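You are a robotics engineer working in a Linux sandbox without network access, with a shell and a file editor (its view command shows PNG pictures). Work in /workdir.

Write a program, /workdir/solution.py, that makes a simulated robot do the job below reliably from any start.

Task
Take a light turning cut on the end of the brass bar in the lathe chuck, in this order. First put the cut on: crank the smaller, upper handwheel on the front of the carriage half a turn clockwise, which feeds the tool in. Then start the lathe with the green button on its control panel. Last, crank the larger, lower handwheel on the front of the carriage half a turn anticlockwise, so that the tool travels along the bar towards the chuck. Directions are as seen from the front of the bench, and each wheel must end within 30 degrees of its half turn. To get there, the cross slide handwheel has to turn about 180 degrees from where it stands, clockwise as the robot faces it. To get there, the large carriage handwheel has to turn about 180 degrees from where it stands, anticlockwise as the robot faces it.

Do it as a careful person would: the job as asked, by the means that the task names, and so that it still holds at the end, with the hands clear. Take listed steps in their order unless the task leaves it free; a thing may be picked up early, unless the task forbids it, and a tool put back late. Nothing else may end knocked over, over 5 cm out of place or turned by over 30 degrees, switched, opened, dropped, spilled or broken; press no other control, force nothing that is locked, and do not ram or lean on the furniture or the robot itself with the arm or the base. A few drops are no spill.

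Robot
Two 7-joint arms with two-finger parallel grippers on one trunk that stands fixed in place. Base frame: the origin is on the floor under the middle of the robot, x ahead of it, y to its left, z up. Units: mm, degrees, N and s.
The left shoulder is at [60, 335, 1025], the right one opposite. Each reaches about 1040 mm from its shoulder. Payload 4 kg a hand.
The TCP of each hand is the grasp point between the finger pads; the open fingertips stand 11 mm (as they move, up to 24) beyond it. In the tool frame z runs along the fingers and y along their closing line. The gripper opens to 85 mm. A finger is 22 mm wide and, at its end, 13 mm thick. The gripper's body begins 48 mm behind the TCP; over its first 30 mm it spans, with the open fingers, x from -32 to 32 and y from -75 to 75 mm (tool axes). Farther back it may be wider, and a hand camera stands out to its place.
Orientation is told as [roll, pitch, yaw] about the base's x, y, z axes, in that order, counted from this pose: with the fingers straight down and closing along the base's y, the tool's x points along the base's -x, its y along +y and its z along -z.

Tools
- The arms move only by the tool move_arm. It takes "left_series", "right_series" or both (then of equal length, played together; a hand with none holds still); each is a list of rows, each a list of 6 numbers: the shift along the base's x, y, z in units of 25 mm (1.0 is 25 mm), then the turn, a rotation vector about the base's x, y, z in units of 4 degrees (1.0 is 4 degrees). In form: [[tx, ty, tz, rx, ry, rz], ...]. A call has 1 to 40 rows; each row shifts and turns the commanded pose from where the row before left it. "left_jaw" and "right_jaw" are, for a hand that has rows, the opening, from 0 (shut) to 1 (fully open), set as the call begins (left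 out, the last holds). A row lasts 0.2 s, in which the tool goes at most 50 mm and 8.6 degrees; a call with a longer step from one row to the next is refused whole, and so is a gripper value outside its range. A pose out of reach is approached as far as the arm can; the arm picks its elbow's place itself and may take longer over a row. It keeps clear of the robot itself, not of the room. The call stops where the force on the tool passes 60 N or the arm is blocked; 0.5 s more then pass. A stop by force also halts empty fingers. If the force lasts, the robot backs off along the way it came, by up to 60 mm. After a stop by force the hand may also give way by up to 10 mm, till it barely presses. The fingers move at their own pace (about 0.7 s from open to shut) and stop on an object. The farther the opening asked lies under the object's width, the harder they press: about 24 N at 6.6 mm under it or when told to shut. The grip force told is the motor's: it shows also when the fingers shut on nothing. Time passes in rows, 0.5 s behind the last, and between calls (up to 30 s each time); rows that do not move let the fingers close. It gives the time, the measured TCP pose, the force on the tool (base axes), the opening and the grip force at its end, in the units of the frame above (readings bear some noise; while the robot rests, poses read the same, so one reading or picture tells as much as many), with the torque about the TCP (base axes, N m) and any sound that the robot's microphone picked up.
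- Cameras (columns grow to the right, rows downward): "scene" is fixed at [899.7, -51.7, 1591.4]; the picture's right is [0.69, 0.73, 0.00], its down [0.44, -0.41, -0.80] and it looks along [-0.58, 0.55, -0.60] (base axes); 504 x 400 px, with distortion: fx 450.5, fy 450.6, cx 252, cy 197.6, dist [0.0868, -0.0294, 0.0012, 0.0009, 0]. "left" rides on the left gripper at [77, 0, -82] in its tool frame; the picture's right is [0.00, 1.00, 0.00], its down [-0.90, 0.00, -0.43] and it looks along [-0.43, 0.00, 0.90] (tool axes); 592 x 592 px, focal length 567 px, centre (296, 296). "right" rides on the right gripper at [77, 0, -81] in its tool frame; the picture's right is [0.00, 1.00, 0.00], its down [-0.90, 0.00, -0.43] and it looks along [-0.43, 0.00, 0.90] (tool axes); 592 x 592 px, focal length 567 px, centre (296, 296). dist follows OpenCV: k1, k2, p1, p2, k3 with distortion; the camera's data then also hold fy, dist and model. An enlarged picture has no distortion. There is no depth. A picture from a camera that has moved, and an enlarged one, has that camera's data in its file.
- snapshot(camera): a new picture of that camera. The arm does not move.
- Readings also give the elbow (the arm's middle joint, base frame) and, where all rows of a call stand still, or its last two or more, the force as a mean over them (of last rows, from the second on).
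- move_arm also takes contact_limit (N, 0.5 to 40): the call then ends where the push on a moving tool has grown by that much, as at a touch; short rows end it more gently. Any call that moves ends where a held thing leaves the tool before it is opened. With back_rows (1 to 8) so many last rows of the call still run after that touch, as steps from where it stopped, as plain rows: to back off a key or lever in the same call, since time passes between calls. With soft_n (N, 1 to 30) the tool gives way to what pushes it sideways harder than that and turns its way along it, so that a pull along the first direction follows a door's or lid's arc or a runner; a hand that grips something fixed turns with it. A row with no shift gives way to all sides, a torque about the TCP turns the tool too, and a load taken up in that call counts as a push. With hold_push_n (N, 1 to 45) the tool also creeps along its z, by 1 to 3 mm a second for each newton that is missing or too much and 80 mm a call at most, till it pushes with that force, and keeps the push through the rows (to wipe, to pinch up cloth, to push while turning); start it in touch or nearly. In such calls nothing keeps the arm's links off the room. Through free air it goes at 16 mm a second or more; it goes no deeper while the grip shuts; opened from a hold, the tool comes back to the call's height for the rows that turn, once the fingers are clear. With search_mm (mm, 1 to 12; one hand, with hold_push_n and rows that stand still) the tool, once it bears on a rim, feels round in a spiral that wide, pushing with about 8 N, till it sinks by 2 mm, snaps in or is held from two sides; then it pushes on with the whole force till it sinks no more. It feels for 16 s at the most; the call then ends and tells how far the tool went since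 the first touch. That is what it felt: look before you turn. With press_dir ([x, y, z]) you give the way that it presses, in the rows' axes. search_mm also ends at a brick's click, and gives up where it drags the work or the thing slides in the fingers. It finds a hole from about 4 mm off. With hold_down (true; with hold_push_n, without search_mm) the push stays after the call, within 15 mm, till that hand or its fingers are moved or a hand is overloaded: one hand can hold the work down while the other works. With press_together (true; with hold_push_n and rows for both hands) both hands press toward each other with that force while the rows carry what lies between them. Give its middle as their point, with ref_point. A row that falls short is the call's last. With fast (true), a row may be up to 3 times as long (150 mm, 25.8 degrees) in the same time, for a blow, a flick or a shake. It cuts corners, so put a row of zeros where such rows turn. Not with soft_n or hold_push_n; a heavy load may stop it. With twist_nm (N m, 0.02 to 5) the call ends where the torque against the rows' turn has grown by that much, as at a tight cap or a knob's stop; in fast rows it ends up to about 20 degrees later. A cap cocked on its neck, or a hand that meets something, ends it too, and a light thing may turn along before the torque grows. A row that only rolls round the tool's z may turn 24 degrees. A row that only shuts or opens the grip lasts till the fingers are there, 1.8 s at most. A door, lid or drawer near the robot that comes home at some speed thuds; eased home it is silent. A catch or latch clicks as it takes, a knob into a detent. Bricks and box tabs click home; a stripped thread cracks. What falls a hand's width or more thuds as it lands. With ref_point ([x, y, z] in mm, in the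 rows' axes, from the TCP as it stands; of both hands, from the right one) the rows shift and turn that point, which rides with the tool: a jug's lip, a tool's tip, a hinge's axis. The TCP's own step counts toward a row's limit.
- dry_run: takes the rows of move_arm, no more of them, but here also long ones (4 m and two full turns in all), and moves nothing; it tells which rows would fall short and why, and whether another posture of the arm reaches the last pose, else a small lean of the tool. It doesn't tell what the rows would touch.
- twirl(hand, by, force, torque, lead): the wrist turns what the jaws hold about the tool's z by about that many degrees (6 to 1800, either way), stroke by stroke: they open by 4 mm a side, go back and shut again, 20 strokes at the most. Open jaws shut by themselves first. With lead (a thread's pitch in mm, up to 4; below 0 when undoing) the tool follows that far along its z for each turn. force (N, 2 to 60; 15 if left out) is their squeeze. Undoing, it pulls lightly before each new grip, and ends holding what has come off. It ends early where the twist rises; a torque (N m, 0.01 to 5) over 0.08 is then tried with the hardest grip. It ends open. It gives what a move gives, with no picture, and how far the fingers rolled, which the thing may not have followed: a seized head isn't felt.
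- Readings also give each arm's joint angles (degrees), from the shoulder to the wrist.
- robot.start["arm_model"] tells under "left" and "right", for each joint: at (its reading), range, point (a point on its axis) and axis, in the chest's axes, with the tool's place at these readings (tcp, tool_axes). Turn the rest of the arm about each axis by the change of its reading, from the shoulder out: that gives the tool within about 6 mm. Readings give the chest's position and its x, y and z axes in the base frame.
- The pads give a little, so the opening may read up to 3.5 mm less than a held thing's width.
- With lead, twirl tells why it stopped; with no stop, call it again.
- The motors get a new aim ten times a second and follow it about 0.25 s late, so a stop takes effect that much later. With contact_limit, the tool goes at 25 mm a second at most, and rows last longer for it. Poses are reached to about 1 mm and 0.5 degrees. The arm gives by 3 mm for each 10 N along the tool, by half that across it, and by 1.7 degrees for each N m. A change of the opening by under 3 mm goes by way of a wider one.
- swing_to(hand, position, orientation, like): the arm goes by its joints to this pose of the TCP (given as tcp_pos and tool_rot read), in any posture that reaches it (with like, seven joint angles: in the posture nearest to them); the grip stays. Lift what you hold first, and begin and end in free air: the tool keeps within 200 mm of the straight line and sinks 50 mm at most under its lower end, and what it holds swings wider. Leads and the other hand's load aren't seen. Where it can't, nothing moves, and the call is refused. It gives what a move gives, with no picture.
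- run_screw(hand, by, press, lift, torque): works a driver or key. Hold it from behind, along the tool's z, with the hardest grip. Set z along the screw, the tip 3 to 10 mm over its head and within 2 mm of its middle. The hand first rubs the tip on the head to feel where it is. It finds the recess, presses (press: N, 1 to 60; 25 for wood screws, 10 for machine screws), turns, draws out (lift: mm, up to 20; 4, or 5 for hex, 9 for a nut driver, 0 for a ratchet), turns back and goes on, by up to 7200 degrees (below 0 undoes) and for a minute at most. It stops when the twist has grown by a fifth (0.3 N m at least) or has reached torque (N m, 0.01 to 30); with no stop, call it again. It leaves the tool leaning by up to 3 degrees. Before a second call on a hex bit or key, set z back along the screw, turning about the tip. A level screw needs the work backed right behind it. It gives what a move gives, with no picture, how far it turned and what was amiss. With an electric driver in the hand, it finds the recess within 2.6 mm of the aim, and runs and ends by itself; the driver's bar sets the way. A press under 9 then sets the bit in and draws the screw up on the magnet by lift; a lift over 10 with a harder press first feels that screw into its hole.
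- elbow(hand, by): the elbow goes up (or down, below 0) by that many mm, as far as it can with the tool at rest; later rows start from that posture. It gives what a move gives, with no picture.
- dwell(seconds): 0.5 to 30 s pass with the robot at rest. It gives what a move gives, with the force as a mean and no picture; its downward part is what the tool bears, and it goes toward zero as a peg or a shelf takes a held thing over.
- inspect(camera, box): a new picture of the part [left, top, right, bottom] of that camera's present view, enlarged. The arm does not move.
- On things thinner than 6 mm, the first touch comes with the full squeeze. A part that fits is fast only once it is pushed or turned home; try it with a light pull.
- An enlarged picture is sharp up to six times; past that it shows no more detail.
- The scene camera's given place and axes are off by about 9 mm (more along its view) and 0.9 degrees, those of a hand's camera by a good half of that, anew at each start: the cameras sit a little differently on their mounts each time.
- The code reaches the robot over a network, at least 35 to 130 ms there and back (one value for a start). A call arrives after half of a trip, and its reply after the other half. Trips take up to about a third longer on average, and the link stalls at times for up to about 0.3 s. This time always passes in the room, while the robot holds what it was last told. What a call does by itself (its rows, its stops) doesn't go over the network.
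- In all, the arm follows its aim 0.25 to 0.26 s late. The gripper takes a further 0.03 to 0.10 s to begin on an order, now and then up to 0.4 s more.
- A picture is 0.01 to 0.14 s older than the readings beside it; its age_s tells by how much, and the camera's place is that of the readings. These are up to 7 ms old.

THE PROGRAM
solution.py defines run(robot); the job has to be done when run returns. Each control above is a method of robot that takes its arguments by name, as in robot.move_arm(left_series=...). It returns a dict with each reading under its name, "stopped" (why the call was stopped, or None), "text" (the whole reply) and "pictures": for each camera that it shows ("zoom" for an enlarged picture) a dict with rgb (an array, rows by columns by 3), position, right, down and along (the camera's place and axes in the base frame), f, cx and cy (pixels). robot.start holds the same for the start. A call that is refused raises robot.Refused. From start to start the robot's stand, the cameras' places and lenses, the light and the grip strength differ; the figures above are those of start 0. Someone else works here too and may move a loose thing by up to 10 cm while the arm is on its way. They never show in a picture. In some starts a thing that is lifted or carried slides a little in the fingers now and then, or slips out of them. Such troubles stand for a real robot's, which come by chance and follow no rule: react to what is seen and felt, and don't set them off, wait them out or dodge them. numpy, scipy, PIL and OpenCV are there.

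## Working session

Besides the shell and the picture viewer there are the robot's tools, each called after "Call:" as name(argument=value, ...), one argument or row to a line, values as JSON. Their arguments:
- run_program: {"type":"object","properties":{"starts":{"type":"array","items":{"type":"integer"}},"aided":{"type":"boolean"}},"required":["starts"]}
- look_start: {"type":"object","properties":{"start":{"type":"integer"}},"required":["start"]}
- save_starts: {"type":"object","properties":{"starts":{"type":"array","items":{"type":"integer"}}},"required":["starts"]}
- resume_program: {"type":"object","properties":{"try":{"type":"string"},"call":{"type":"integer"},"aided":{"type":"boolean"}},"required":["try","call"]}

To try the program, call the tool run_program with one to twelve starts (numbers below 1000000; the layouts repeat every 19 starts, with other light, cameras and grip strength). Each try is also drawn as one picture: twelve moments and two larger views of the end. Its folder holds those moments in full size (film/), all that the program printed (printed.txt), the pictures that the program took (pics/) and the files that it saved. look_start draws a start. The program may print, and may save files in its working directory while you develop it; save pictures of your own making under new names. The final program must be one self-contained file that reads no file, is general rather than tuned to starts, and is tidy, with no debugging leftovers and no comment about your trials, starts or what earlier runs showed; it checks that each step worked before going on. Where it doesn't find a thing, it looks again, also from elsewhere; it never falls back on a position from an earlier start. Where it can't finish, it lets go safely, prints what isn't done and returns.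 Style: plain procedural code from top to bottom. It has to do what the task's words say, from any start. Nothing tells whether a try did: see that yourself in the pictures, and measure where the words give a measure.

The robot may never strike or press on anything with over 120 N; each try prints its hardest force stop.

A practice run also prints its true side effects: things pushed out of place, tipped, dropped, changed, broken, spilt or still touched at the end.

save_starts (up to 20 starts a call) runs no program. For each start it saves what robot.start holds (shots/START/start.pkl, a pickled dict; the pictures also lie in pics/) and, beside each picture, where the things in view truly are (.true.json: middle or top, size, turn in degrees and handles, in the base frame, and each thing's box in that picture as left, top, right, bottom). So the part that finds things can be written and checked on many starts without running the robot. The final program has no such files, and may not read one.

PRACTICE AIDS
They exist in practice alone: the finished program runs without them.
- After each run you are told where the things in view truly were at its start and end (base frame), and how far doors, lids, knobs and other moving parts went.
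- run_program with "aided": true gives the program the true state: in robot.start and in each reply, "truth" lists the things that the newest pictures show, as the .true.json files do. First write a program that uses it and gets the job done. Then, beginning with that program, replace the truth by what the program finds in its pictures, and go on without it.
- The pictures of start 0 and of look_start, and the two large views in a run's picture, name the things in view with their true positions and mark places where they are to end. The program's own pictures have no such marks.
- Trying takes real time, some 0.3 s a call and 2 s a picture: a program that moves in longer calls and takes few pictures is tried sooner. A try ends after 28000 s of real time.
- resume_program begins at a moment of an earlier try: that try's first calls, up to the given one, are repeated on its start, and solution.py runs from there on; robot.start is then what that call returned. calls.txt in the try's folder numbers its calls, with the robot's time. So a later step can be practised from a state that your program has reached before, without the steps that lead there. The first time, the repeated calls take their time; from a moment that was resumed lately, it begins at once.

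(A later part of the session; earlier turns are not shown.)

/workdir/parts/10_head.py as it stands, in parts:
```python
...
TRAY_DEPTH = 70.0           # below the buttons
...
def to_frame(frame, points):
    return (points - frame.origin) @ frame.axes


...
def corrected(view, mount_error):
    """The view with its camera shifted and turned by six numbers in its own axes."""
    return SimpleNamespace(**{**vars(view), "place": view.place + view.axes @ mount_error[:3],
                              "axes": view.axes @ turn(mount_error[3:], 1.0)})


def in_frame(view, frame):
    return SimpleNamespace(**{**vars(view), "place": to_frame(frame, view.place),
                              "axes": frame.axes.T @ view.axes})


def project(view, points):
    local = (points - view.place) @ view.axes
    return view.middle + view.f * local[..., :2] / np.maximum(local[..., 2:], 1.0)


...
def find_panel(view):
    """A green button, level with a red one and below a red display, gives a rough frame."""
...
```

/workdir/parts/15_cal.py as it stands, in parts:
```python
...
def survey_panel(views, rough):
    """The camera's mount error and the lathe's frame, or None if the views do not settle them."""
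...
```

Call:
run_program(
  starts=[0,35,42],
  aided=true,
)

```text
start 0: the program ran to its end; ended at 77 s after 34 calls; force stops 0; side effects: none; picture: runs/008_start0/film.png
truly, at the start (base frame, mm): cross slide handwheel middle [591.0, 515.0, 998.0], turned to 0.0 degrees (shut 0.0, open 360.0); green start button middle [371.0, 793.0, 932.0], slid to -0.0 (shut 0.0, open 5.0); large carriage handwheel middle [605.0, 550.0, 920.0], turned to 90.0 degrees (shut 0.0, open 360.0); stepped brass bar middle [627.0, 731.0, 1052.0], turned 45.0 degrees; tool post lever middle [638.0, 596.0, 1101.0], turned to 0.0 degrees (shut 0.0, open 90.0); swarf-covered tool holder middle [634.0, 653.0, 1073.0], turned -45.0 degrees; top slide middle [668.0, 600.0, 1038.0], slid to -0.0 (shut -8.0, open 30.0); direction switch middle [429.0, 734.0, 985.0], turned to 45.0 degrees (shut -45.0, open 45.0); feed lever middle [669.0, 490.0, 930.0], turned to 0.0 degrees (shut 0.0, open 50.0); cross slide middle [683.0, 605.0, 1004.0], slid to 0.0 (shut -20.0, open 12.0); chuck jaw middle [610.0, 717.0, 1046.0], slid to 0.0 (shut -1.0, open 9.0); small top slide handwheel middle [746.0, 521.0, 1033.0], turned to 0.0 degrees (shut 0.0, open 360.0); red stop button middle [427.0, 736.0, 932.0], slid to -0.0 (shut 0.0, open 5.0); chuck jaw middle [629.0, 736.0, 1074.0], slid to -0.0 (shut -1.0, open 9.0); lathe chuck middle [599.0, 758.0, 1052.0], turned to -0.0 degrees (shut 0.0, open 360.0); speed dial middle [375.0, 788.0, 987.0], turned to 40.0 degrees (shut -120.0, open 120.0)
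truly, at the end (base frame, mm): cross slide handwheel middle [591.0, 515.0, 998.0], turned to 0.0 degrees (shut 0.0, open 360.0); green start button middle [371.0, 793.0, 932.0], slid to -0.0 (shut 0.0, open 5.0); large carriage handwheel middle [605.0, 550.0, 920.0], turned to 90.0 degrees (shut 0.0, open 360.0); stepped brass bar middle [627.0, 731.0, 1052.0], turned 45.0 degrees; feed lever middle [669.0, 490.0, 930.0], turned to 0.0 degrees (shut 0.0, open 50.0); top slide middle [668.0, 600.0, 1038.0], slid to -0.0 (shut -8.0, open 30.0); tool post lever middle [638.0, 596.0, 1101.0], turned to 0.0 degrees (shut 0.0, open 90.0); small top slide handwheel middle [746.0, 521.0, 1033.0], turned to 0.0 degrees (shut 0.0, open 360.0); cross slide middle [683.0, 605.0, 1004.0], slid to 0.0 (shut -20.0, open 12.0); swarf-covered tool holder middle [634.0, 653.0, 1073.0], turned -45.0 degrees; lathe carriage middle [710.0, 617.0, 967.0], slid to 5.0 (shut -24.0, open 130.0); chuck jaw middle [610.0, 717.0, 1046.0], slid to 0.0 (shut -1.0, open 9.0); tailstock quill middle [839.0, 519.0, 1052.0], slid to 0.0 (shut 0.0, open 36.0); direction switch middle [429.0, 734.0, 985.0], turned to 45.0 degrees (shut -45.0, open 45.0); red stop button middle [427.0, 736.0, 932.0], slid to -0.0 (shut 0.0, open 5.0); chuck jaw middle [629.0, 736.0, 1074.0], slid to -0.0 (shut -1.0, open 9.0)
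truly, parts that move: cross slide handwheel turns from 0 (shut) to 360 (open) degrees: 0 at the start, 0 to 0 on the way, 0 at the end; green start button slides from 0 (shut) to 5 (open) mm: -0 at the start, -0 to -0 on the way, -0 at the end; large carriage handwheel turns from 0 (shut) to 360 (open) degrees: 90 at the start, 90 to 90 on the way, 90 at the end; tool post lever turns from 0 (shut) to 90 (open) degrees: 0 at the start, 0 to 0 on the way, 0 at the end; top slide slides from -8 (shut) to 30 (open) mm: -0 at the start, -0 to -0 on the way, -0 at the end; direction switch turns from -45 (shut) to 45 (open) degrees: 45 at the start, 45 to 45 on the way, 45 at the end; feed lever turns from 0 (shut) to 50 (open) degrees: 0 at the start, 0 to 0 on the way, 0 at the end; cross slide slides from -20 (shut) to 12 (open) mm: 0 at the start, 0 to 0 on the way, 0 at the end
swing 10 4 [-110.  -25.  -27.  107.  -34.   69. -138.] [-107.  -23.  -26.  106.  -31.   67. -140.] 0.78
swing 16 4 [-91.   4.   0. 113. -51.  59. -82.] [-89.   4.   3. 112. -51.  60. -82.] 0.27
swing 20 6 [-114.  -31.  -62.  124.   -3.   24. -100.] [-117.  -30.  -63.  123.   -4.   23.  -98.] 0.61
swing 32 4 [-17.  -5.   0. 122.  51.  47.  94.] [-19.  -5.  -0. 121.  51.  46.  95.] 0.68
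swing 36 4 [  1. -14.  44. 134.  64.  12. 119.] [ -1. -14.  45. 135.  64.  11. 121.] 0.47
panel [ 4.7 -3.4  1.5  0.1  0.1  0.4] 620 520 0.5 proud 7.9
ERR [ 0.6  0.6 -0.1] yaw 0.14
swing 44 3 [  7. -17.   0. 134.  50.  27.  56.] [  7. -17.   2. 134.  50.  26.  57.] 0.3
swing 51 5 [  5.  -1.  -0. 129.  70.  35. 138.] [  8.  -1.   4. 129.  70.  34. 139.] 0.55
swing 62 7 [ 25.  16.   0. 126. -98. -64.   9.] [ 25.  16.   1. 126. -97. -63.   9.] 0.69
swing 65 0 [  29.   26.    0.  119. -101.  -74.   38.] [  28.   26.    0.  119. -100.  -73.   37.] 0.2
swing 68 1 [ 35.  45.   0. 125. -90. -87.  51.] [ 36.  45.   3. 126. -90. -85.  51.] 0.23
swing 75 6 [  29.   41.   -0.  111. -106.  -83.  -55.] [  30.   40.    2.  111. -106.  -81.  -55.] 0.44

start 35: the program ran to its end; ended at 64 s after 34 calls; force stops 0; side effects: none; picture: runs/008_start35/film.png
truly, at the start (base frame, mm): cross slide handwheel middle [732.0, -104.0, 998.0], turned to 0.0 degrees (shut 0.0, open 360.0); green start button middle [774.0, 248.0, 932.0], slid to -0.0 (shut 0.0, open 5.0); large carriage handwheel middle [766.0, -89.0, 920.0], turned to 90.0 degrees (shut 0.0, open 360.0); stepped brass bar middle [910.0, 23.0, 1052.0], turned 0.0 degrees
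truly, at the end (base frame, mm): cross slide handwheel middle [732.0, -104.0, 998.0], turned to 0.0 degrees (shut 0.0, open 360.0); green start button middle [774.0, 248.0, 932.0], slid to -0.0 (shut 0.0, open 5.0); large carriage handwheel middle [766.0, -89.0, 920.0], turned to 90.0 degrees (shut 0.0, open 360.0); stepped brass bar middle [910.0, 23.0, 1052.0], turned 0.0 degrees; feed lever middle [769.0, -176.0, 930.0], turned to 0.0 degrees (shut 0.0, open 50.0); tool post lever middle [823.0, -80.0, 1101.0], turned to 0.0 degrees (shut 0.0, open 90.0); top slide middle [847.0, -98.0, 1038.0], slid to -0.0 (shut -8.0, open 30.0); swarf-covered tool holder middle [860.0, -37.0, 1073.0], turned -90.0 degrees; cross slide middle [860.0, -106.0, 1004.0], slid to 0.0 (shut -20.0, open 12.0); small top slide handwheel middle [846.0, -209.0, 1033.0], turned to 0.0 degrees (shut 0.0, open 360.0); direction switch middle [772.0, 165.0, 985.0], turned to 45.0 degrees (shut -45.0, open 45.0); lathe carriage middle [889.0, -116.0, 967.0], slid to 5.0 (shut -24.0, open 130.0); red stop button middle [773.0, 168.0, 932.0], slid to -0.0 (shut 0.0, open 5.0); chuck jaw middle [888.0, 25.0, 1046.0], slid to 0.0 (shut -1.0, open 9.0); chuck jaw middle [915.0, 25.0, 1074.0], slid to -0.0 (shut -1.0, open 9.0); lathe chuck middle [909.0, 62.0, 1052.0], turned to -0.0 degrees (shut 0.0, open 360.0)
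truly, parts that move: cross slide handwheel turns from 0 (shut) to 360 (open) degrees: 0 at the start, 0 to 0 on the way, 0 at the end; green start button slides from 0 (shut) to 5 (open) mm: -0 at the start, -0 to -0 on the way, -0 at the end; large carriage handwheel turns from 0 (shut) to 360 (open) degrees: 90 at the start, 90 to 90 on the way, 90 at the end; direction switch turns from -45 (shut) to 45 (open) degrees: 45 at the start, 45 to 45 on the way, 45 at the end; speed dial turns from -120 (shut) to 120 (open) degrees: 40 at the start, 40 to 40 on the way, 40 at the end; red stop button slides from 0 (shut) to 5 (open) mm: -0 at the start, -0 to -0 on the way, -0 at the end; red isolator switch turns from 0 (shut) to 90 (open) degrees: 90 at the start, 90 to 90 on the way, 90 at the end; tool post lever turns from 0 (shut) to 90 (open) degrees: 0 at the start, 0 to 0 on the way, 0 at the end
swing 6 4 [ 24.   7.  -0.  88.  16.  54. 150.] [ 23.   6.   0.  88.  16.  54. 151.] 0.57
swing 17 5 [ 11.   9.  -0. 117. -98.  -5. -31.] [ 13.   9.   3. 117. -98.  -4. -30.] 0.65
swing 21 7 [ 39.  20.  -0. 112. -85. -51.  18.] [ 38.  20.   0. 112. -84. -50.  18.] 0.25
swing 25 1 [ 60.  44.  22. 128. -54. -70.  41.] [ 59.  43.  21. 129. -53. -71.  41.] 0.25
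swing 31 6 [ 45.  40.  -0. 104. -86. -70. -46.] [ 45.  40.   2. 104. -86. -69. -46.] 0.34
panel [ 3.7 -0.6  0.1  0.1 -0.3 -0.6] 929 741 0.7 proud 7.7
ERR [-0.6 -0.8 -0.3] yaw 0.08
swing 40 0 [ 71.  48.   0. 104. -73. -82.  26.] [ 72.  48.   2. 106. -73. -81.  25.] 0.3
swing 44 7 [ 55.  44.   0. 115. -48. -69. -24.] [ 54.  43.   0. 116. -48. -69. -24.] 0.2
swing 49 0 [ 54.  33.   0. 103. -68. -45.  43.] [ 54.  33.   1. 104. -67. -45.  42.] 0.24
swing 54 1 [ 57.  36.  -0.  90. -92. -46.  97.] [ 56.  35.  -0.  91. -91. -46.  96.] 0.31
swing 57 1 [ 67.  60.   0.  75. -83. -79.  86.] [ 67.  59.   1.  77. -83. -78.  85.] 0.28
swing 63 2 [ 60.  40.  23. 118. -14. -49.  74.] [ 59.  39.  24. 119. -13. -50.  74.] 0.31

start 42: the program ran to its end; ended at 53 s after 31 calls; force stops 0; side effects: none; picture: runs/008_start42/film.png
truly, at the start (base frame, mm): cross slide handwheel middle [832.0, -104.0, 998.0], turned to 0.0 degrees (shut 0.0, open 360.0); green start button middle [874.0, 248.0, 932.0], slid to -0.0 (shut 0.0, open 5.0); large carriage handwheel middle [866.0, -89.0, 920.0], turned to 90.0 degrees (shut 0.0, open 360.0); stepped brass bar middle [1010.0, 23.0, 1052.0], turned 0.0 degrees
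truly, at the end (base frame, mm): cross slide handwheel middle [832.0, -104.0, 998.0], turned to 0.0 degrees (shut 0.0, open 360.0); green start button middle [874.0, 248.0, 932.0], slid to -0.0 (shut 0.0, open 5.0); large carriage handwheel middle [866.0, -89.0, 920.0], turned to 90.0 degrees (shut 0.0, open 360.0); stepped brass bar middle [1010.0, 23.0, 1052.0], turned 0.0 degrees; feed lever middle [869.0, -176.0, 930.0], turned to 0.0 degrees (shut 0.0, open 50.0); tool post lever middle [923.0, -80.0, 1101.0], turned to 0.0 degrees (shut 0.0, open 90.0); top slide middle [947.0, -98.0, 1038.0], slid to -0.0 (shut -8.0, open 30.0); swarf-covered tool holder middle [960.0, -37.0, 1073.0], turned -90.0 degrees; cross slide middle [960.0, -106.0, 1004.0], slid to 0.0 (shut -20.0, open 12.0); small top slide handwheel middle [946.0, -210.0, 1033.0], turned to 0.0 degrees (shut 0.0, open 360.0); direction switch middle [872.0, 165.0, 985.0], turned to 45.0 degrees (shut -45.0, open 45.0); lathe carriage middle [989.0, -116.0, 967.0], slid to 5.0 (shut -24.0, open 130.0); red stop button middle [873.0, 168.0, 932.0], slid to -0.0 (shut 0.0, open 5.0); chuck jaw middle [988.0, 25.0, 1046.0], slid to 0.0 (shut -1.0, open 9.0); chuck jaw middle [1015.0, 25.0, 1074.0], slid to -0.0 (shut -1.0, open 9.0); lathe chuck middle [1009.0, 62.0, 1052.0], turned to -0.0 degrees (shut 0.0, open 360.0)
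truly, parts that move: cross slide handwheel turns from 0 (shut) to 360 (open) degrees: 0 at the start, 0 to 0 on the way, 0 at the end; green start button slides from 0 (shut) to 5 (open) mm: -0 at the start, -0 to -0 on the way, -0 at the end; large carriage handwheel turns from 0 (shut) to 360 (open) degrees: 90 at the start, 90 to 90 on the way, 90 at the end; speed dial turns from -120 (shut) to 120 (open) degrees: 40 at the start, 40 to 40 on the way, 40 at the end; direction switch turns from -45 (shut) to 45 (open) degrees: 45 at the start, 45 to 45 on the way, 45 at the end; red stop button slides from 0 (shut) to 5 (open) mm: -0 at the start, -0 to -0 on the way, -0 at the end; red isolator switch turns from 0 (shut) to 90 (open) degrees: 90 at the start, 90 to 90 on the way, 90 at the end; belt door turns from 0 (shut) to 88 (open) degrees: 0 at the start, 0 to 0 on the way, 0 at the end
swing 11 1 [  2.  18.   0. 130.  22. -49.  27.] [  0.  18.  -1. 130.  23. -49.  26.] 0.54
swing 15 0 [-28.  52. -19. 118.  44. -77.   3.] [-29.  53. -19. 117.  45. -77.   3.] 0.25
swing 19 1 [ -1.  22.   0. 110.  50. -27.  -3.] [ -4.  22.  -3. 110.  50. -27.  -2.] 0.2
swing 24 3 [26. 25.  0. 95. 66. 26. 41.] [24. 25. -1. 95. 68. 25. 41.] 0.24
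swing 27 3 [  4.  26.   0. 103.  63. -13.  72.] [  3.  26.  -0. 103.  63. -14.  72.] 0.2
panel [-0.4 -7.1  8.8 -0.3 -0.3 -0.5] 1359 1176 1.1 proud 7.8
ERR [-0.1 -0.8 -0.2] yaw 0.03
swing 34 3 [41. 27.  0. 84. 32. 24. 81.] [39. 27. -2. 85. 34. 25. 79.] 0.22
swing 40 1 [ 15.  47.   0. 103.  36. -59.  23.] [ 13.  47.  -2. 104.  37. -59.  24.] 0.31
REFUSED it found no way there; nothing moved
REFUSED it found no way there; nothing moved
UNREACHABLE (-10, 45, 260)
REFUSED it found no way there; nothing moved
UNREACHABLE (15, 45, 260)
swing 47 1 [ 39.  73. -48.  62. -44. -94. 105.] [ 40.  73. -44.  62. -46. -93. 103.] 0.81
swing 52 2 [ 35.  44.   0. 102. -12. -43.  90.] [ 34.  44.  -0. 103. -11. -43.  90.] 0.31
```

```bash
cd /workdir; cat > dl.py <<'E'
import pickle,time,sys,os,glob
for _f in sorted(glob.glob('parts/[12]*.py')): exec(open(_f).read())
np.set_printoptions(precision=1,suppress=True,linewidth=200)
def load(f):
    D=pickle.load(open(f,'rb')); P=[SimpleNamespace(**v) for v in D['P']]
    c=f+'.cal'
    if not os.path.exists(c): pickle.dump(survey_panel(P,find_panel(P[0]).frame),open(c,'wb'))
    e,l=pickle.load(open(c,'rb'))
    W=[in_frame(corrected(SimpleNamespace(**v),e),l) for v in D['W']]
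    T=D['T']; tr={k:to_frame(l,np.array(T[n]['pivot'])) for k,n in(('c','cross slide handwheel'),('l','large carriage handwheel'))}
    return W,tr
E
cat > t_rect.py <<'E'
from dl import *
rows=[]
for f in sorted(glob.glob('runs/008*/data.pkl')):
    W,tr=load(f); print(tr)
    for k,dx in(('c',-19),('l',-19)):
        c=tr[k]+dx*X; g=np.linspace(-55,55,330)
        pts=c-g[None,:,None]*Y-g[:,None,None]*Z
        t=[]
        for v in W:
            p=project(v,pts).astype(np.float32); t.append(cv2.remap(v.rgb,p[...,0],p[...,1],cv2.INTER_CUBIC))
        while len(t)<6: t.append(t[0]*0)
        rows.append(np.hstack(t))
M=(255*(np.vstack(rows)/255)**0.65).astype(np.uint8)
cv2.imwrite('pics/a.png',M[...,::-1])
E
python3 t_rect.py
```

```text
panel [ 4.7 -3.4  1.5  0.1  0.1  0.4] 620 520 0.5 proud 7.9
{'c': array([ -16.4, -350.6,   66.1]), 'l': array([  18.3, -337.2,  -13.9])}
panel [ 3.7 -0.6  0.1  0.1 -0.3 -0.6] 929 741 0.7 proud 7.7
{'c': array([ -14.9, -349.2,   66.3]), 'l': array([  19.1, -336.2,  -13.7])}
panel [-0.4 -7.1  8.8 -0.3 -0.3 -0.5] 1359 1176 1.1 proud 7.8
{'c': array([ -15.2, -349.2,   66.2]), 'l': array([  18.9, -336.3,  -13.8])}
```

View /workdir/pics/a.png

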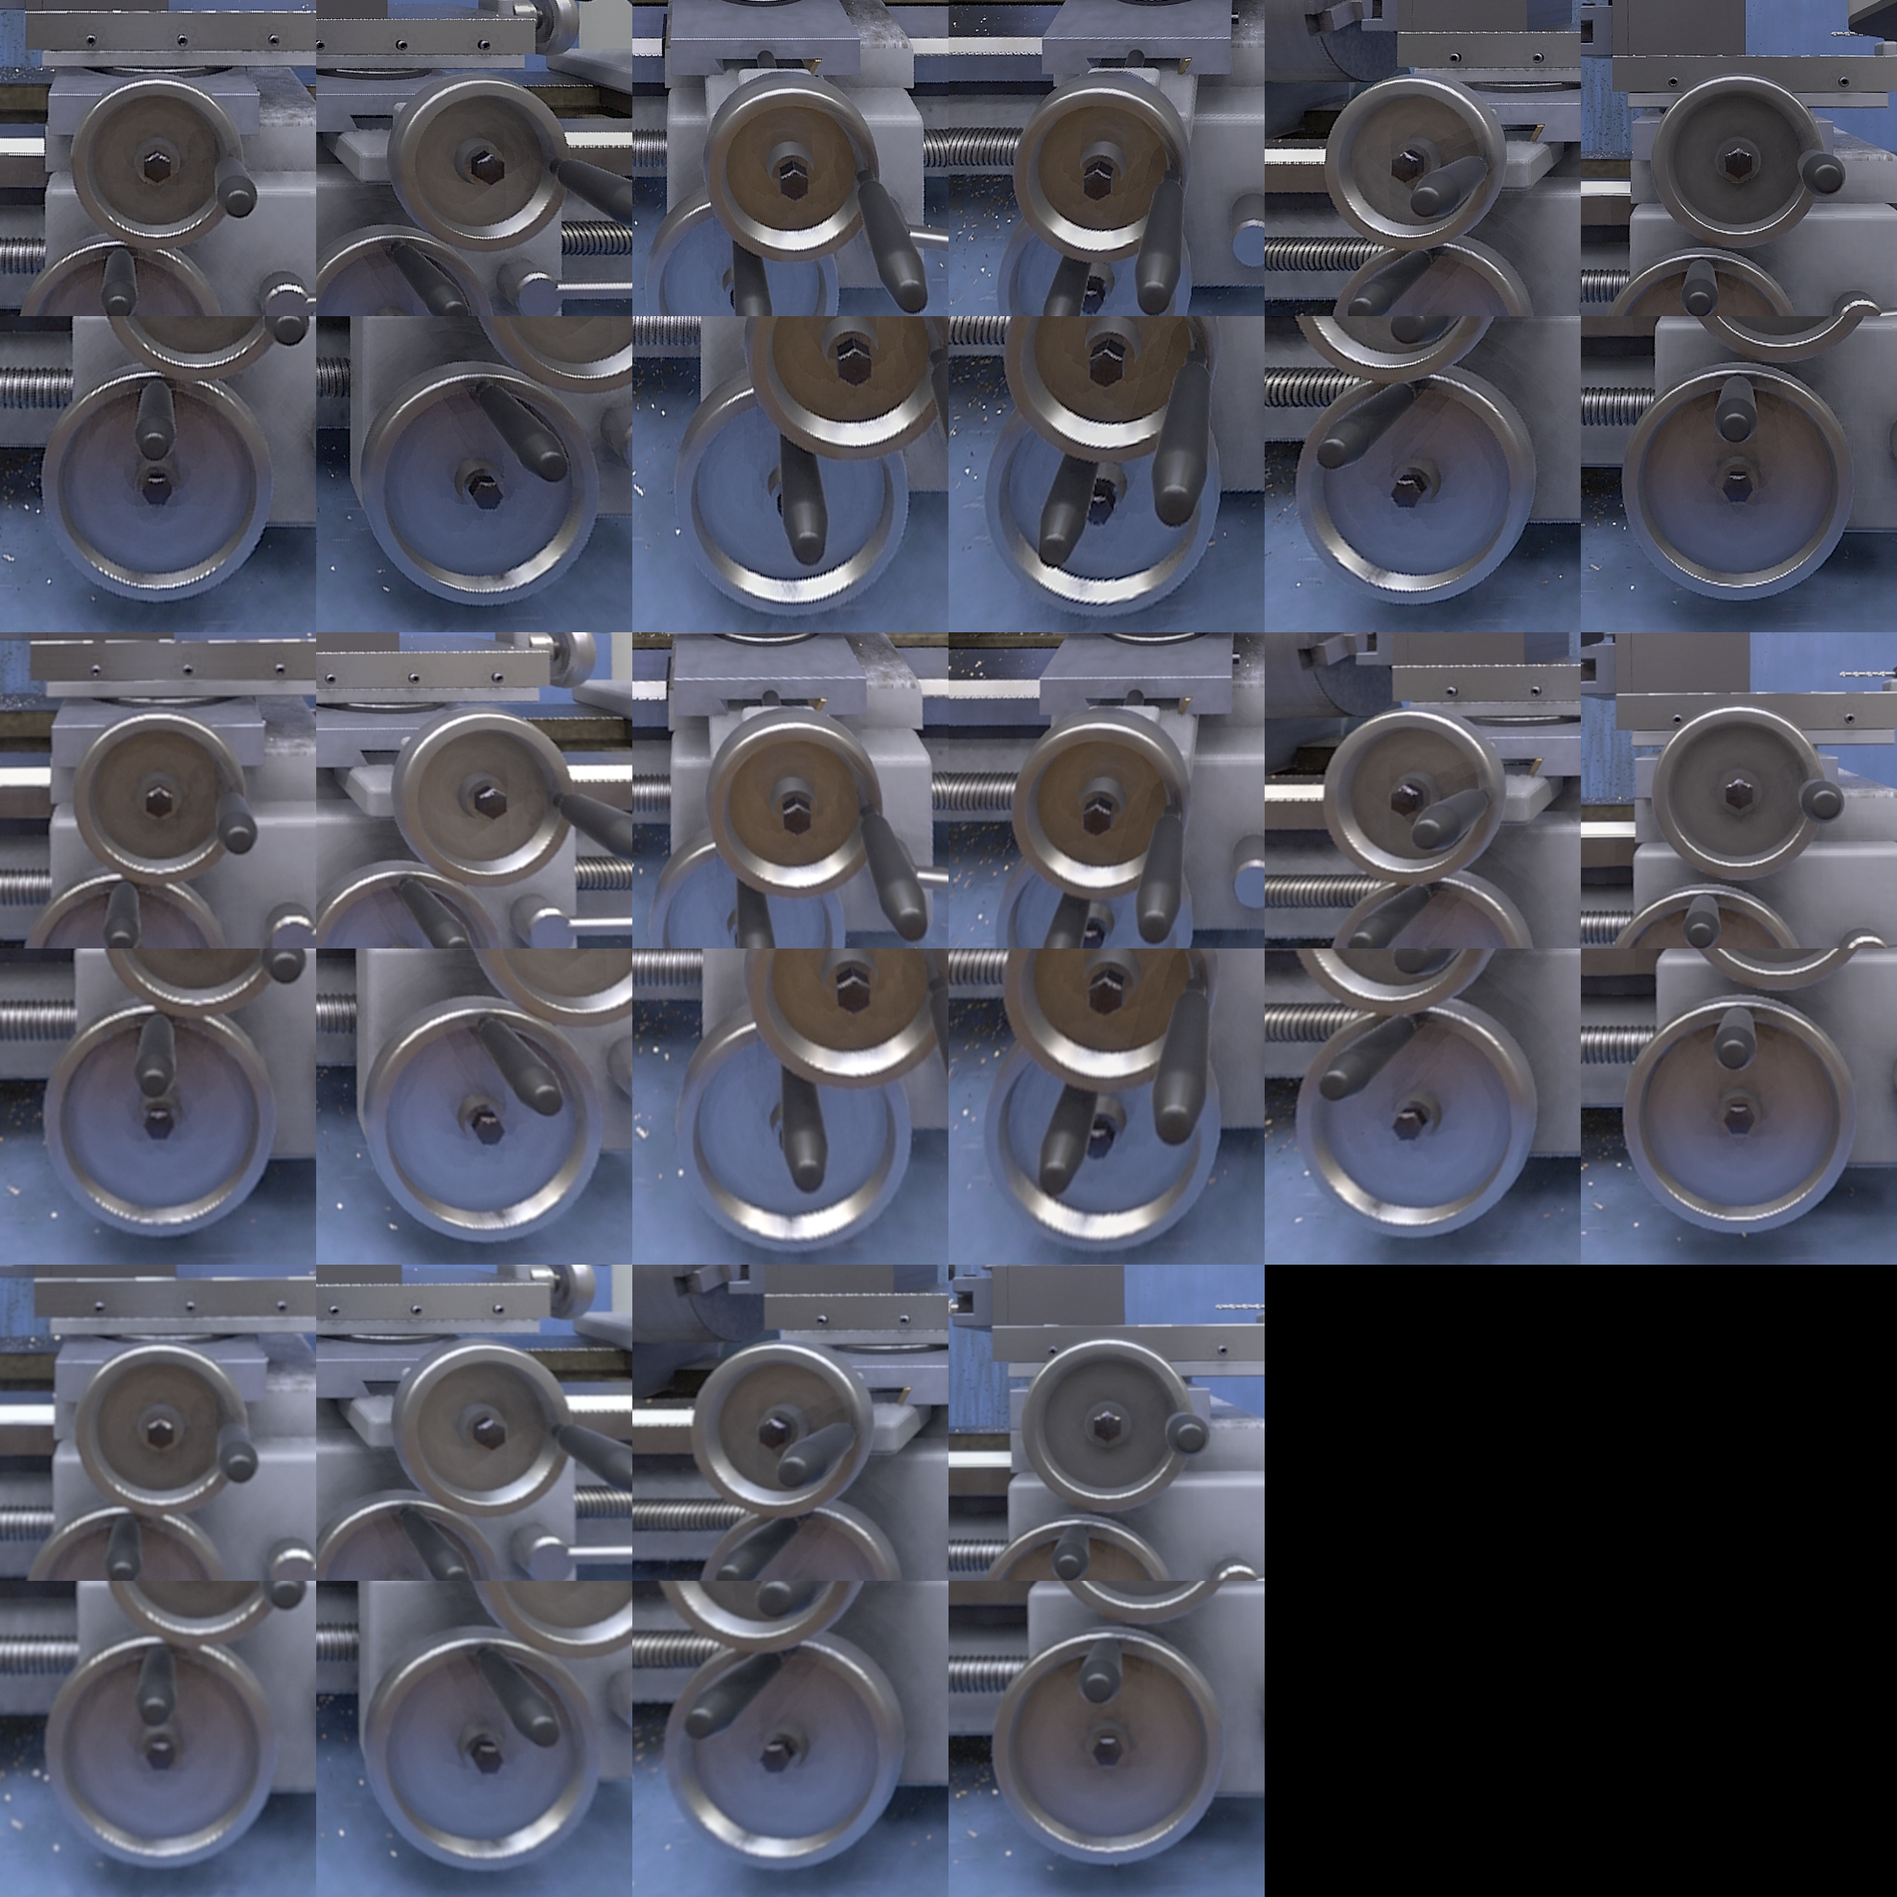

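```bash
cd /workdir; cat > parts/20_wheel.py <<'E'
def edge_field(rgb):
    """Each pixel's colour edge as a complex number: doubled angle, strength up to 1."""
    image = cv2.GaussianBlur(np.sqrt(rgb.astype(np.float32)), (0, 0), 0.9)
    slope = cv2.Sobel(image, cv2.CV_32F, 1, 0) + 1j * cv2.Sobel(image, cv2.CV_32F, 0, 1)
    return (slope ** 2).mean(axis=2)


def thin_edges(view):
    """The picture's edges, thinned to lines, in a coarse and a fine blur."""
    field = edge_field(view.rgb)
    strength, across = np.sqrt(np.abs(field)), np.exp(0.5j * np.angle(field))
    rows, columns = np.indices(strength.shape)
    crest = np.ones(strength.shape, bool)
    for side in (across, -across):
        crest &= strength >= map_coordinates(strength, [rows + side.imag, columns + side.real], order=1)
    lines = crest * across ** 2 * strength ** 2 / (strength ** 2 + 0.7 ** 2)
    lines = np.dstack([lines.real, lines.imag]).astype(np.float32)
    return {blur: cv2.GaussianBlur(lines, (0, 0), blur) * blur * np.sqrt(2 * np.pi) for blur in BLURS}


def edge_support(view, pixels, normals, blur):
    """How well edges run through these pixels, square to these (complex) normals."""
    at = pixels.astype(np.float32)[None]
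    found = np.array([map_coordinates(view.edges[blur][..., k], pixels.T[::-1], order=1) for k in (0, 1)])
    return np.mean(((found[0] + 1j * found[1]) * np.conj(normals) ** 2).real)


def outline_normals(pixels):
    """Unit normals, as complex numbers, of a closed outline."""
    along = (np.roll(pixels, -1, axis=0) - np.roll(pixels, 1, axis=0)) @ [1, 1j]
    return 1j * along / np.maximum(np.abs(along), 1e-9)


def on_circle(radius, degrees):
    """Points round the x axis; angles run anticlockwise from 3 o'clock, seen from the front."""
    angle = np.radians(degrees)[..., None]
    return radius * (np.sin(angle) * Z - np.cos(angle) * Y)


def rim_support(views, centre, radius, blur, tube=None):
    """How well the outer outline of a wheel's rim lies on the views' edges."""
    tube = tube or RIM_TUBE
    ring = centre + on_circle(radius - tube, np.arange(0.0, 360.0, 3.0))
    support = []
    for view in views:
        pixels = project(view, ring)
        normals = outline_normals(pixels)
        outward = normals * np.sign((np.conj(normals) * ((pixels - pixels.mean(axis=0)) @ [1, 1j])).real)
        swell = outward * tube * view.f / ((ring - view.place) @ view.axes[:, 2])
        support.append(edge_support(view, pixels + np.column_stack([swell.real, swell.imag]), normals, blur))
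    return np.mean(support)


def handle_support(views, root, blur, profile=None):
    """How well the outline of a crank handle that starts at root lies on the views' edges."""
    profile = HANDLE_PROFILE if profile is None else profile
    around = np.arange(0.0, 360.0, 15.0)
    skin = np.vstack([root - out * X + on_circle(radius, around) for out, radius in profile])
    support = []
    for view in views:
        hull = cv2.convexHull(project(view, skin).astype(np.float32))[:, 0].astype(float)
        hull = np.vstack([hull, hull[:1]])
        run = np.append(0, np.cumsum(np.linalg.norm(np.diff(hull, axis=0), axis=1)))
        steps = np.linspace(0, run[-1], 60, endpoint=False)
        pixels = np.column_stack([np.interp(steps, run, hull[:, k]) for k in (0, 1)])
        support.append(edge_support(view, pixels, outline_normals(pixels), blur))
    return np.mean(support)


def climb(score, start):
    """The nearest peak of score(values, blur), from coarse to fine, and its height."""
    for blur in BLURS:
        simplex = start + np.vstack([np.zeros(len(start)), 0.5 * blur * np.eye(len(start))])
        peak = minimize(lambda values: -score(values, blur), start, method="Nelder-Mead",
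                        options={"initial_simplex": simplex, "xatol": 0.05, "fatol": 1e-3})
        start = peak.x
    return start, -peak.fun


def ring_candidates(views, station):
    """Upright rings near this place along the bed, best first: (score, centre, radius)."""
    cell = 1.5
    left, height = np.meshgrid(station + np.arange(200, -200, -cell), np.arange(170, -90, -cell))
    offset = np.arange(-36, 37) * cell
    spokes = offset[None, :] + 1j * offset[:, None]
    kernels = {}
    for radius in range(22, 50, 3):
        band = np.exp(-0.5 * ((np.abs(spokes) - radius + RIM_TUBE) / 3.0) ** 2)
        kernels[radius] = (np.exp(2j * np.angle(spokes)) * band / band.sum()).astype(np.complex64)
    best = np.zeros(left.shape + (3,))
    for inward in range(-70, 45, 5):
        plane = np.dstack([np.full(left.shape, inward), left, height])
        field = 0
        for view in views:
            flat = edge_field(cv2.remap(cv2.GaussianBlur(view.rgb, (0, 0), 1.0),
                                        project(view, plane).astype(np.float32), None, cv2.INTER_LINEAR))
            field = field + flat / (np.abs(flat) + 0.5) / len(views)
        for radius, kernel in kernels.items():
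            score = cv2.filter2D(field.real, -1, kernel.real) + cv2.filter2D(field.imag, -1, kernel.imag)
            better = score > best[..., 0]
            best[better] = np.column_stack([score[better], np.tile([inward, radius], (better.sum(), 1))])
    peaks = (best[..., 0] == cv2.dilate(best[..., 0], np.ones((31, 31)))) & (best[..., 0] > 0)
    return sorted(((score, np.array([inward, y, z]), radius) for (score, inward, radius), y, z
                   in zip(best[peaks], left[peaks], height[peaks])), key=lambda ring: -ring[0])


E
cat >> parts/10_head.py <<'E'
E
sed -i 's/^TRAY_DEPTH.*/RIM_TUBE = 4.0              # half the thickness of a handwheel'"'"'s rim\nHANDLE_PROFILE = [(7.0, 4.8), (31.0, 6.5), (40.0, 4.3)]   # (distance from the rim, radius)\n\nBLURS = (2.5, 1.0)          # px/' parts/10_head.py
cat > t_w.py <<'E'
from dl import *
np.set_printoptions(precision=2)
for f in sorted(glob.glob('runs/00[78]*/data.pkl')):
    W,tr=load(f)
    if len(W)<3: continue
    for v in W: v.edges=thin_edges(v)
    t=time.time(); C=ring_candidates(W[:2],-345); print(f,'%.1fs'%(time.time()-t),[(round(s,2),c.round().tolist(),r) for s,c,r in C[:4]])
    for k,R in(('c',30),('l',40)):
        p,s=climb(lambda v,b:rim_support(W,v[:3],v[3],b,v[4]),np.r_[tr[k]-17*X,R,4])
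        print(' rim',k,p[:3]-tr[k],p[3:],'%.2f'%s)
        root=tr[k]-17*X+(on_circle(24,np.array(0.)) if k=='c' else on_circle(34,np.array(90.)))
        q,s=climb(lambda v,b:handle_support(W,root+[0,*v[:2]],b,v[2:].reshape(3,2)),np.r_[0,0,np.ravel(HANDLE_PROFILE)])
        print(' handle',q,'%.2f'%s)
E
python3 t_w.py
```

```text
panel [ 4.45 -3.73  5.22  0.02  0.1   0.28] 193 170 0.5 proud 8.3
runs/007_start0/data.pkl 6.6s [(np.float64(0.71), [-5.0, -337.0, -13.0], np.float64(37.0)), (np.float64(0.62), [-30.0, -349.0, 62.0], np.float64(28.0)), (np.float64(0.35), [40.0, -258.0, -90.0], np.float64(49.0)), (np.float64(0.31), [30.0, -270.0, 17.0], np.float64(43.0))]
 rim c [-18.51   3.54   0.75] [26.05  5.77] 0.49
 handle [ 1.14 -0.66 14.19  4.34 35.    6.19 42.22  3.88] 0.69
 rim l [-18.85   0.14   0.13] [32.85  8.37] 0.58
 handle [ 0.3  -0.01 17.71  4.36 42.14  6.08 49.54  3.88] 0.74
panel [ 1.16  1.08  0.74 -0.03  0.15  0.12] 1255 1086 0.5 proud 8.1
runs/007_start1/data.pkl 6.7s [(np.float64(0.71), [-5.0, -337.0, -12.0], np.float64(37.0)), (np.float64(0.63), [-30.0, -350.0, 64.0], np.float64(28.0)), (np.float64(0.33), [25.0, -406.0, -19.0], np.float64(22.0)), (np.float64(0.32), [25.0, -402.0, -64.0], np.float64(22.0))]
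 rim c [-19.72  -0.86  -0.54] [24.43  2.4 ] 0.52
 handle [-0.56 -1.07 15.5   4.02 36.93  6.07 43.52  4.03] 0.71
 rim l [-15.6   -0.65  -1.03] [37.42  6.6 ] 0.43
 handle [-0.36  0.54 18.48  4.79 17.88 -1.6  48.49  5.79] 0.56
panel [-5.04  2.48 -1.59 -0.09  0.   -0.14] 1194 1031 0.9 proud 7.7
runs/008_start0/data.pkl 7.4s [(np.float64(0.7), [-5.0, -337.0, -12.0], np.float64(37.0)), (np.float64(0.62), [-35.0, -350.0, 65.0], np.float64(28.0)), (np.float64(0.32), [25.0, -468.0, 104.0], np.float64(31.0)), (np.float64(0.32), [30.0, -396.0, 35.0], np.float64(40.0))]
 rim c [-16.9   -0.4    1.05] [27.44  2.49] 0.49
 handle [ 0.5  -0.12 14.88  4.57 36.34  6.22 42.64  4.14] 0.75
 rim l [-23.32   0.18   2.84] [34.88 -1.03] 0.52
 handle [ 0.2   0.09 16.94  5.06 33.29  2.91 47.13  5.84] 0.58
runs/008_start35/data.pkl 6.3s [(np.float64(0.71), [-5.0, -337.0, -12.0], np.float64(37.0)), (np.float64(0.65), [-35.0, -349.0, 65.0], np.float64(28.0)), (np.float64(0.31), [15.0, -463.0, 107.0], np.float64(31.0)), (np.float64(0.3), [40.0, -268.0, -90.0], np.float64(43.0))]
 rim c [-15.04  -0.12  -0.46] [25.19 12.89] 0.52
 handle [-0.06  0.22 16.09  4.34 37.36  6.17 44.06  4.39] 0.69
 rim l [-14.12  -0.48  -2.91] [37.11  6.87] 0.44
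 handle [-0.24 -0.04 17.06  4.79 42.98  6.06 50.33  4.22] 0.64
runs/008_start42/data.pkl 6.5s [(np.float64(0.7), [-5.0, -338.0, -16.0], np.float64(40.0)), (np.float64(0.64), [-35.0, -350.0, 66.0], np.float64(28.0)), (np.float64(0.34), [20.0, -468.0, 106.0], np.float64(31.0)), (np.float64(0.34), [40.0, -396.0, 30.0], np.float64(40.0))]
 rim c [-16.57  -0.03  -0.52] [24.98  7.01] 0.47
 handle [-0.59  0.12 17.58  5.11 33.48  6.21 42.09  4.68] 0.61
 rim l [-13.22  -0.26  -3.09] [36.93  6.39] 0.48
 handle [-0.57 -0.19 16.35  3.94 41.04  6.06 49.45  4.06] 0.64
```

```bash
cd /workdir; cat > t_v.py <<'E'
from dl import *
W,tr=load('runs/008_start35/data.pkl')
rows=[]
for k,R in(('c',30),('l',40)):
  a=[];b=[]
  for v in [W[i] for i in (1,2,4,5)]:
    v.edges=thin_edges(v); c=project(v,tr[k]-17*X); h=85 if k=='c' else 95
    S=480/(2*h); M=np.array([[S,0,240-S*c[0]],[0,S,240-S*c[1]]])
    im=cv2.warpAffine(v.rgb,M,(480,480),flags=cv2.INTER_CUBIC); im=(255*(im/255)**.65).astype(np.uint8)
    e=cv2.warpAffine(np.linalg.norm(v.edges[1.0],axis=2),M,(480,480)); e=np.dstack([np.clip(e*255,0,255).astype(np.uint8)]*3)
    for dx,r,col in((-14,R,(255,0,0)),(-20,R-3.5,(0,255,0)),(-14,R-7,(0,255,255))):
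        for p in project(v,tr[k]+dx*X+on_circle(r,np.arange(0,360.,6))):
            q=M@[*p,1]
            for I in (im,e): cv2.circle(I,(int(round(q[0])),int(round(q[1]))),1,col,-1)
    a.append(im);b.append(e)
  rows+=[np.hstack(a),np.hstack(b)]
cv2.imwrite('pics/a.png',np.vstack(rows)[...,::-1])
E
python3 t_v.py
```

```text
(no output)
```

View /workdir/pics/a.png

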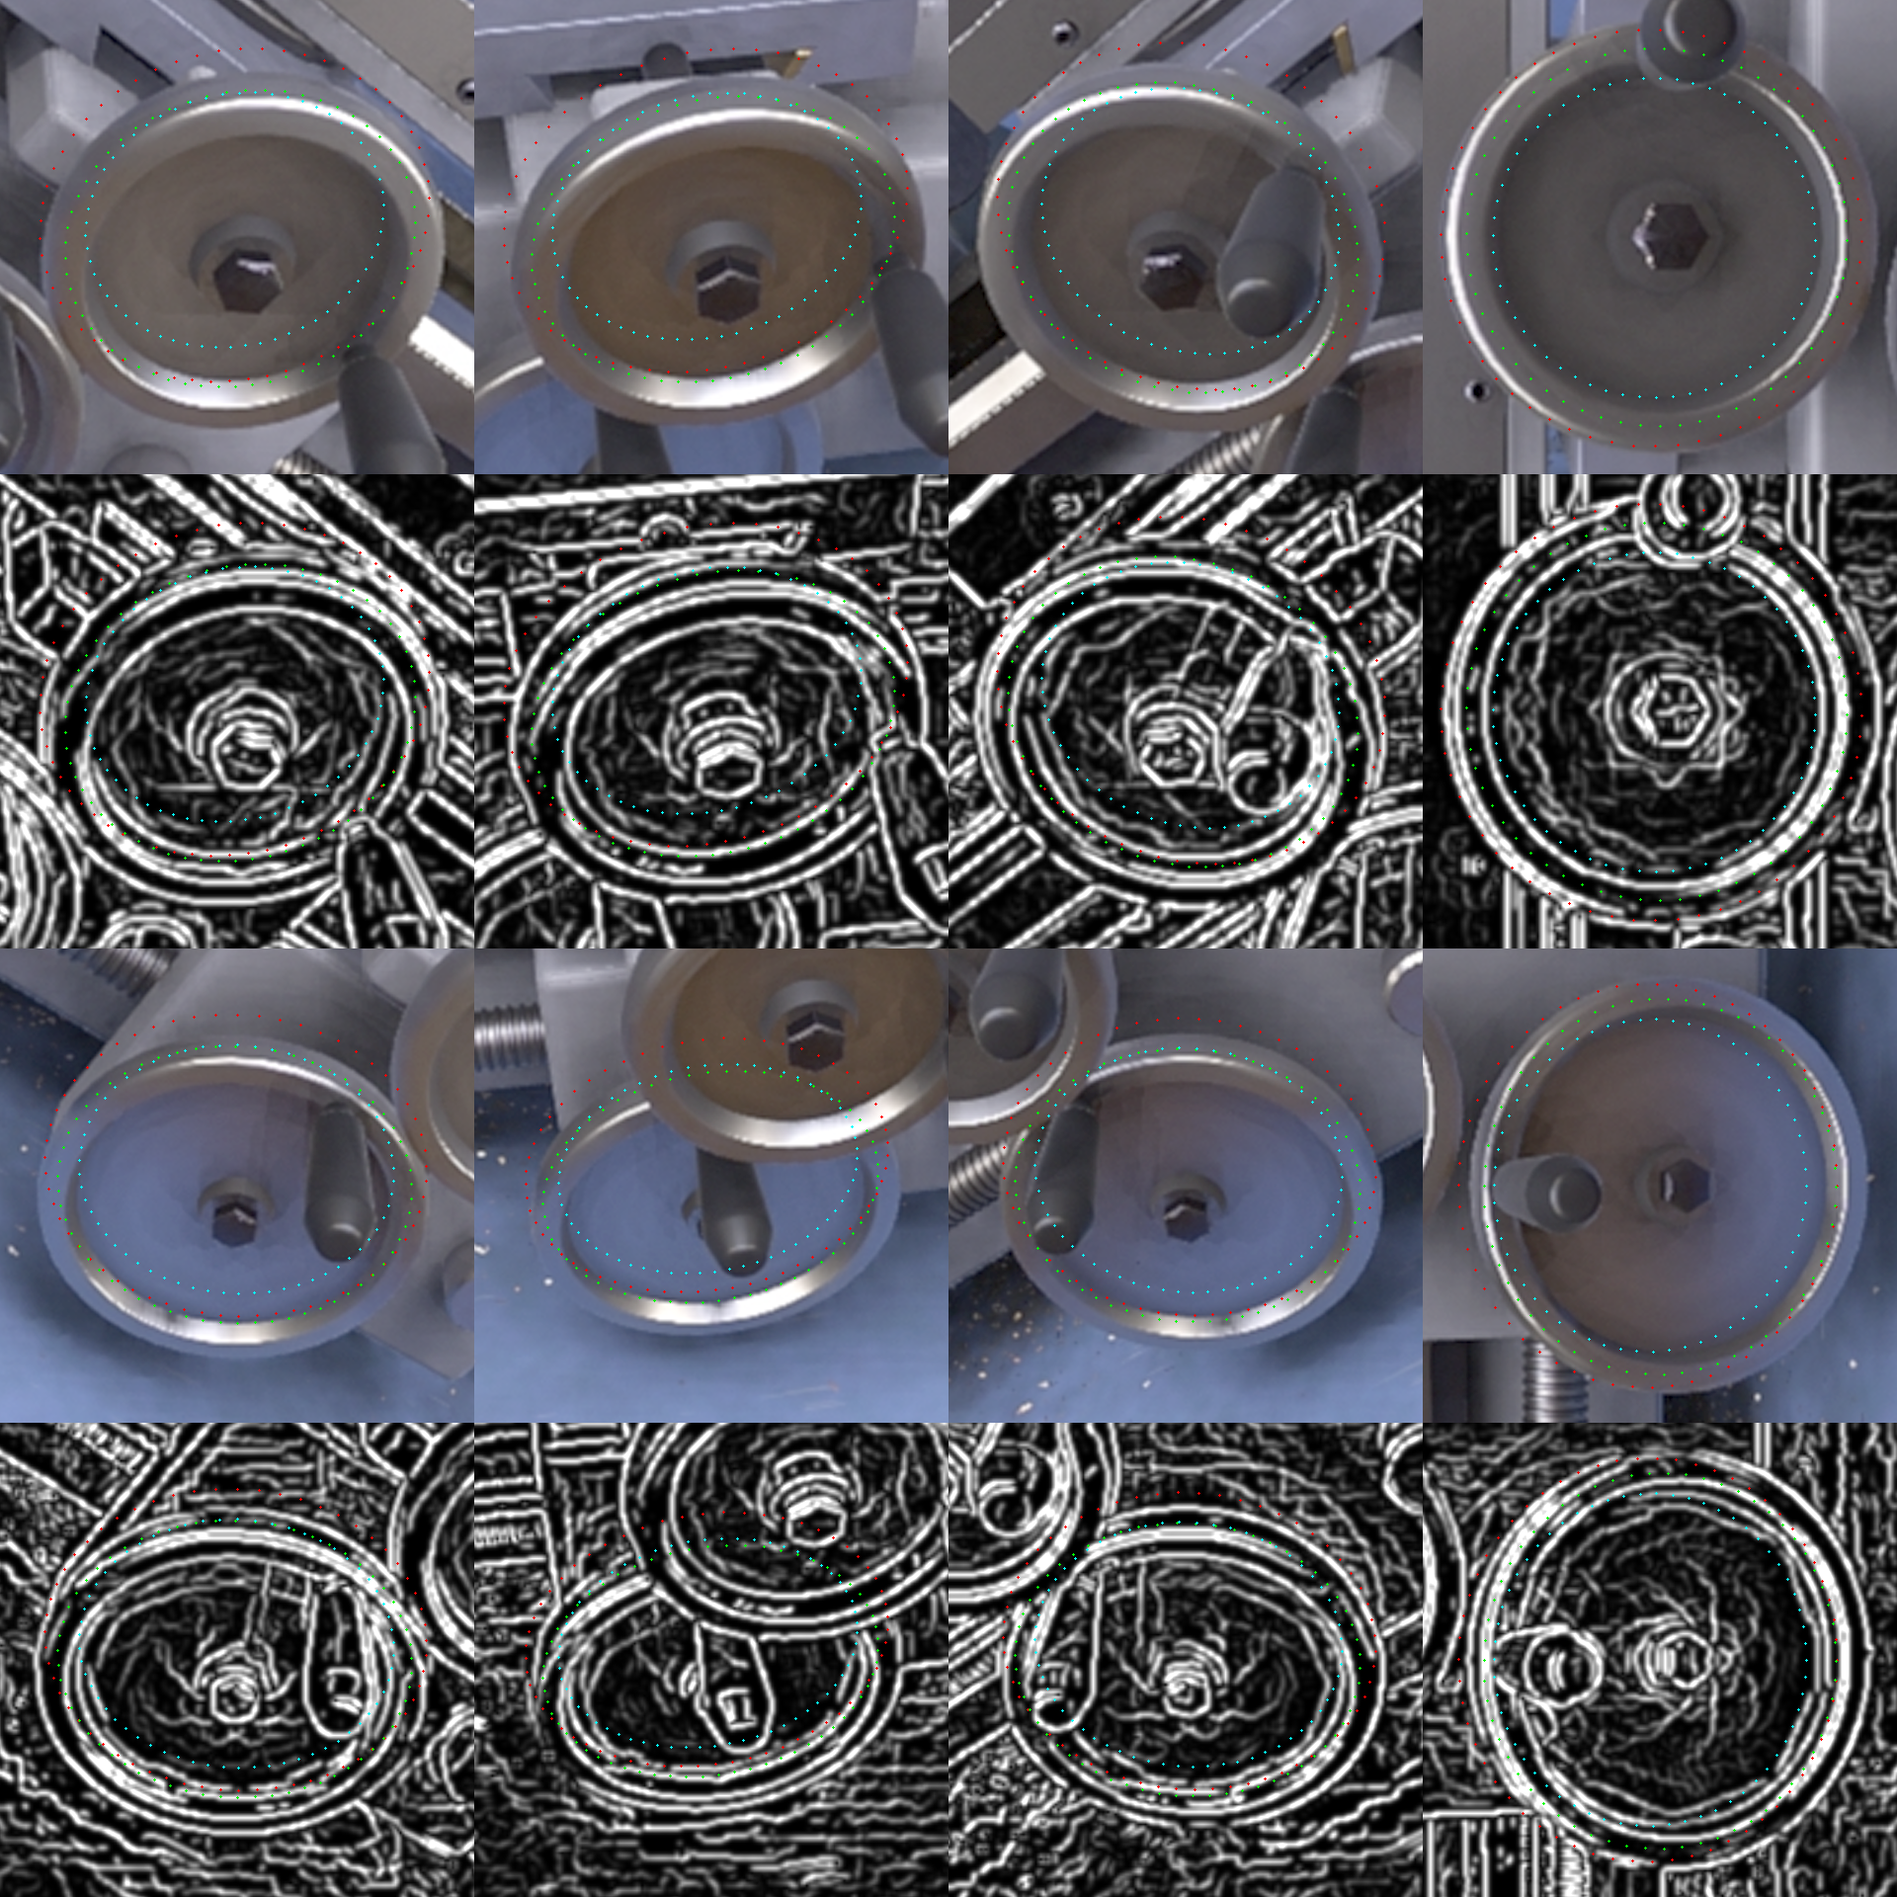

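```bash
cd /workdir; cat > t_w.py <<'E'
from dl import *
np.set_printoptions(precision=2)
def sup(views, centre, radius, tube, blur):
    ring = centre + on_circle(radius, np.arange(0.0, 360.0, 3.0))
    support = []
    for view in views:
        pixels = project(view, ring)
        normals = outline_normals(pixels)
        outward = normals * np.sign((np.conj(normals) * ((pixels - pixels.mean(axis=0)) @ [1, 1j])).real)
        swell = outward * tube * view.f / ((ring - view.place) @ view.axes[:, 2])
        support.append(edge_support(view, pixels + np.column_stack([swell.real, swell.imag]), normals, blur))
    return np.mean(support)
for f in sorted(glob.glob('runs/00[78]*/data.pkl')):
    W,tr=load(f)
    if len(W)<3: continue
    for v in W: v.edges=thin_edges(v)
    for k,R,dx in(('c',30,-21.5),('l',40,-24.5)):
      for sgn in (1,-1):
        import __main__
        fn=lambda v:-sup(W,v[:3],v[3],sgn*v[4],1.0)
        x0=np.r_[tr[k]+dx*X,R-3.7,3.7]
        r=minimize(fn,x0,method='Nelder-Mead',options={'initial_simplex':x0+np.vstack([np.zeros(5),.5*np.eye(5)]),'xatol':.02})
        print(' rim',k,sgn,r.x[:3]-tr[k],r.x[3:],'%.2f'%-r.fun,end='')
      print()
E
python3 t_w.py | sort
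```

```text
 rim c 1 [-19.72   0.09   0.71] [20.52  8.03] 0.45 rim c -1 [-23.56  -0.27   0.05] [22.63  0.6 ] 0.65
 rim c 1 [-20.33  -0.85   1.28] [21.29  6.27] 0.42 rim c -1 [-18.03  -0.71  -1.56] [23.66 -1.74] 0.51
 rim c 1 [-20.44  -0.1   -0.61] [26.9   2.94] 0.46 rim c -1 [-24.83  -0.09   0.27] [25.1   2.77] 0.62
 rim c 1 [-21.33   0.84  -0.56] [20.99  8.57] 0.62 rim c -1 [-24.9    0.36   0.74] [28.02  5.68] 0.57
 rim c 1 [-22.61   0.52  -0.17] [25.38  4.54] 0.55 rim c -1 [-22.79   0.54  -0.11] [23.77  1.59] 0.70
 rim l 1 [-21.3    0.13  -0.99] [32.58  7.74] 0.63 rim l -1 [-24.16   0.34   0.24] [36.11  3.56] 0.56
 rim l 1 [-22.07  -0.81  -0.66] [31.81  8.39] 0.63 rim l -1 [-25.51  -0.92   1.33] [36.18  3.62] 0.51
 rim l 1 [-22.38   0.07   0.21] [31.54  8.07] 0.64 rim l -1 [-23.68   0.05   0.31] [31.29 -0.18] 0.65
 rim l 1 [-22.5  -0.5  -0.9] [32.65  7.7 ] 0.61 rim l -1 [-24.16  -0.53  -0.43] [33.08  1.07] 0.58
 rim l 1 [-22.56  -0.39  -1.06] [31.34  8.79] 0.61 rim l -1 [-26.43   0.51   0.37] [36.67  4.43] 0.53
```

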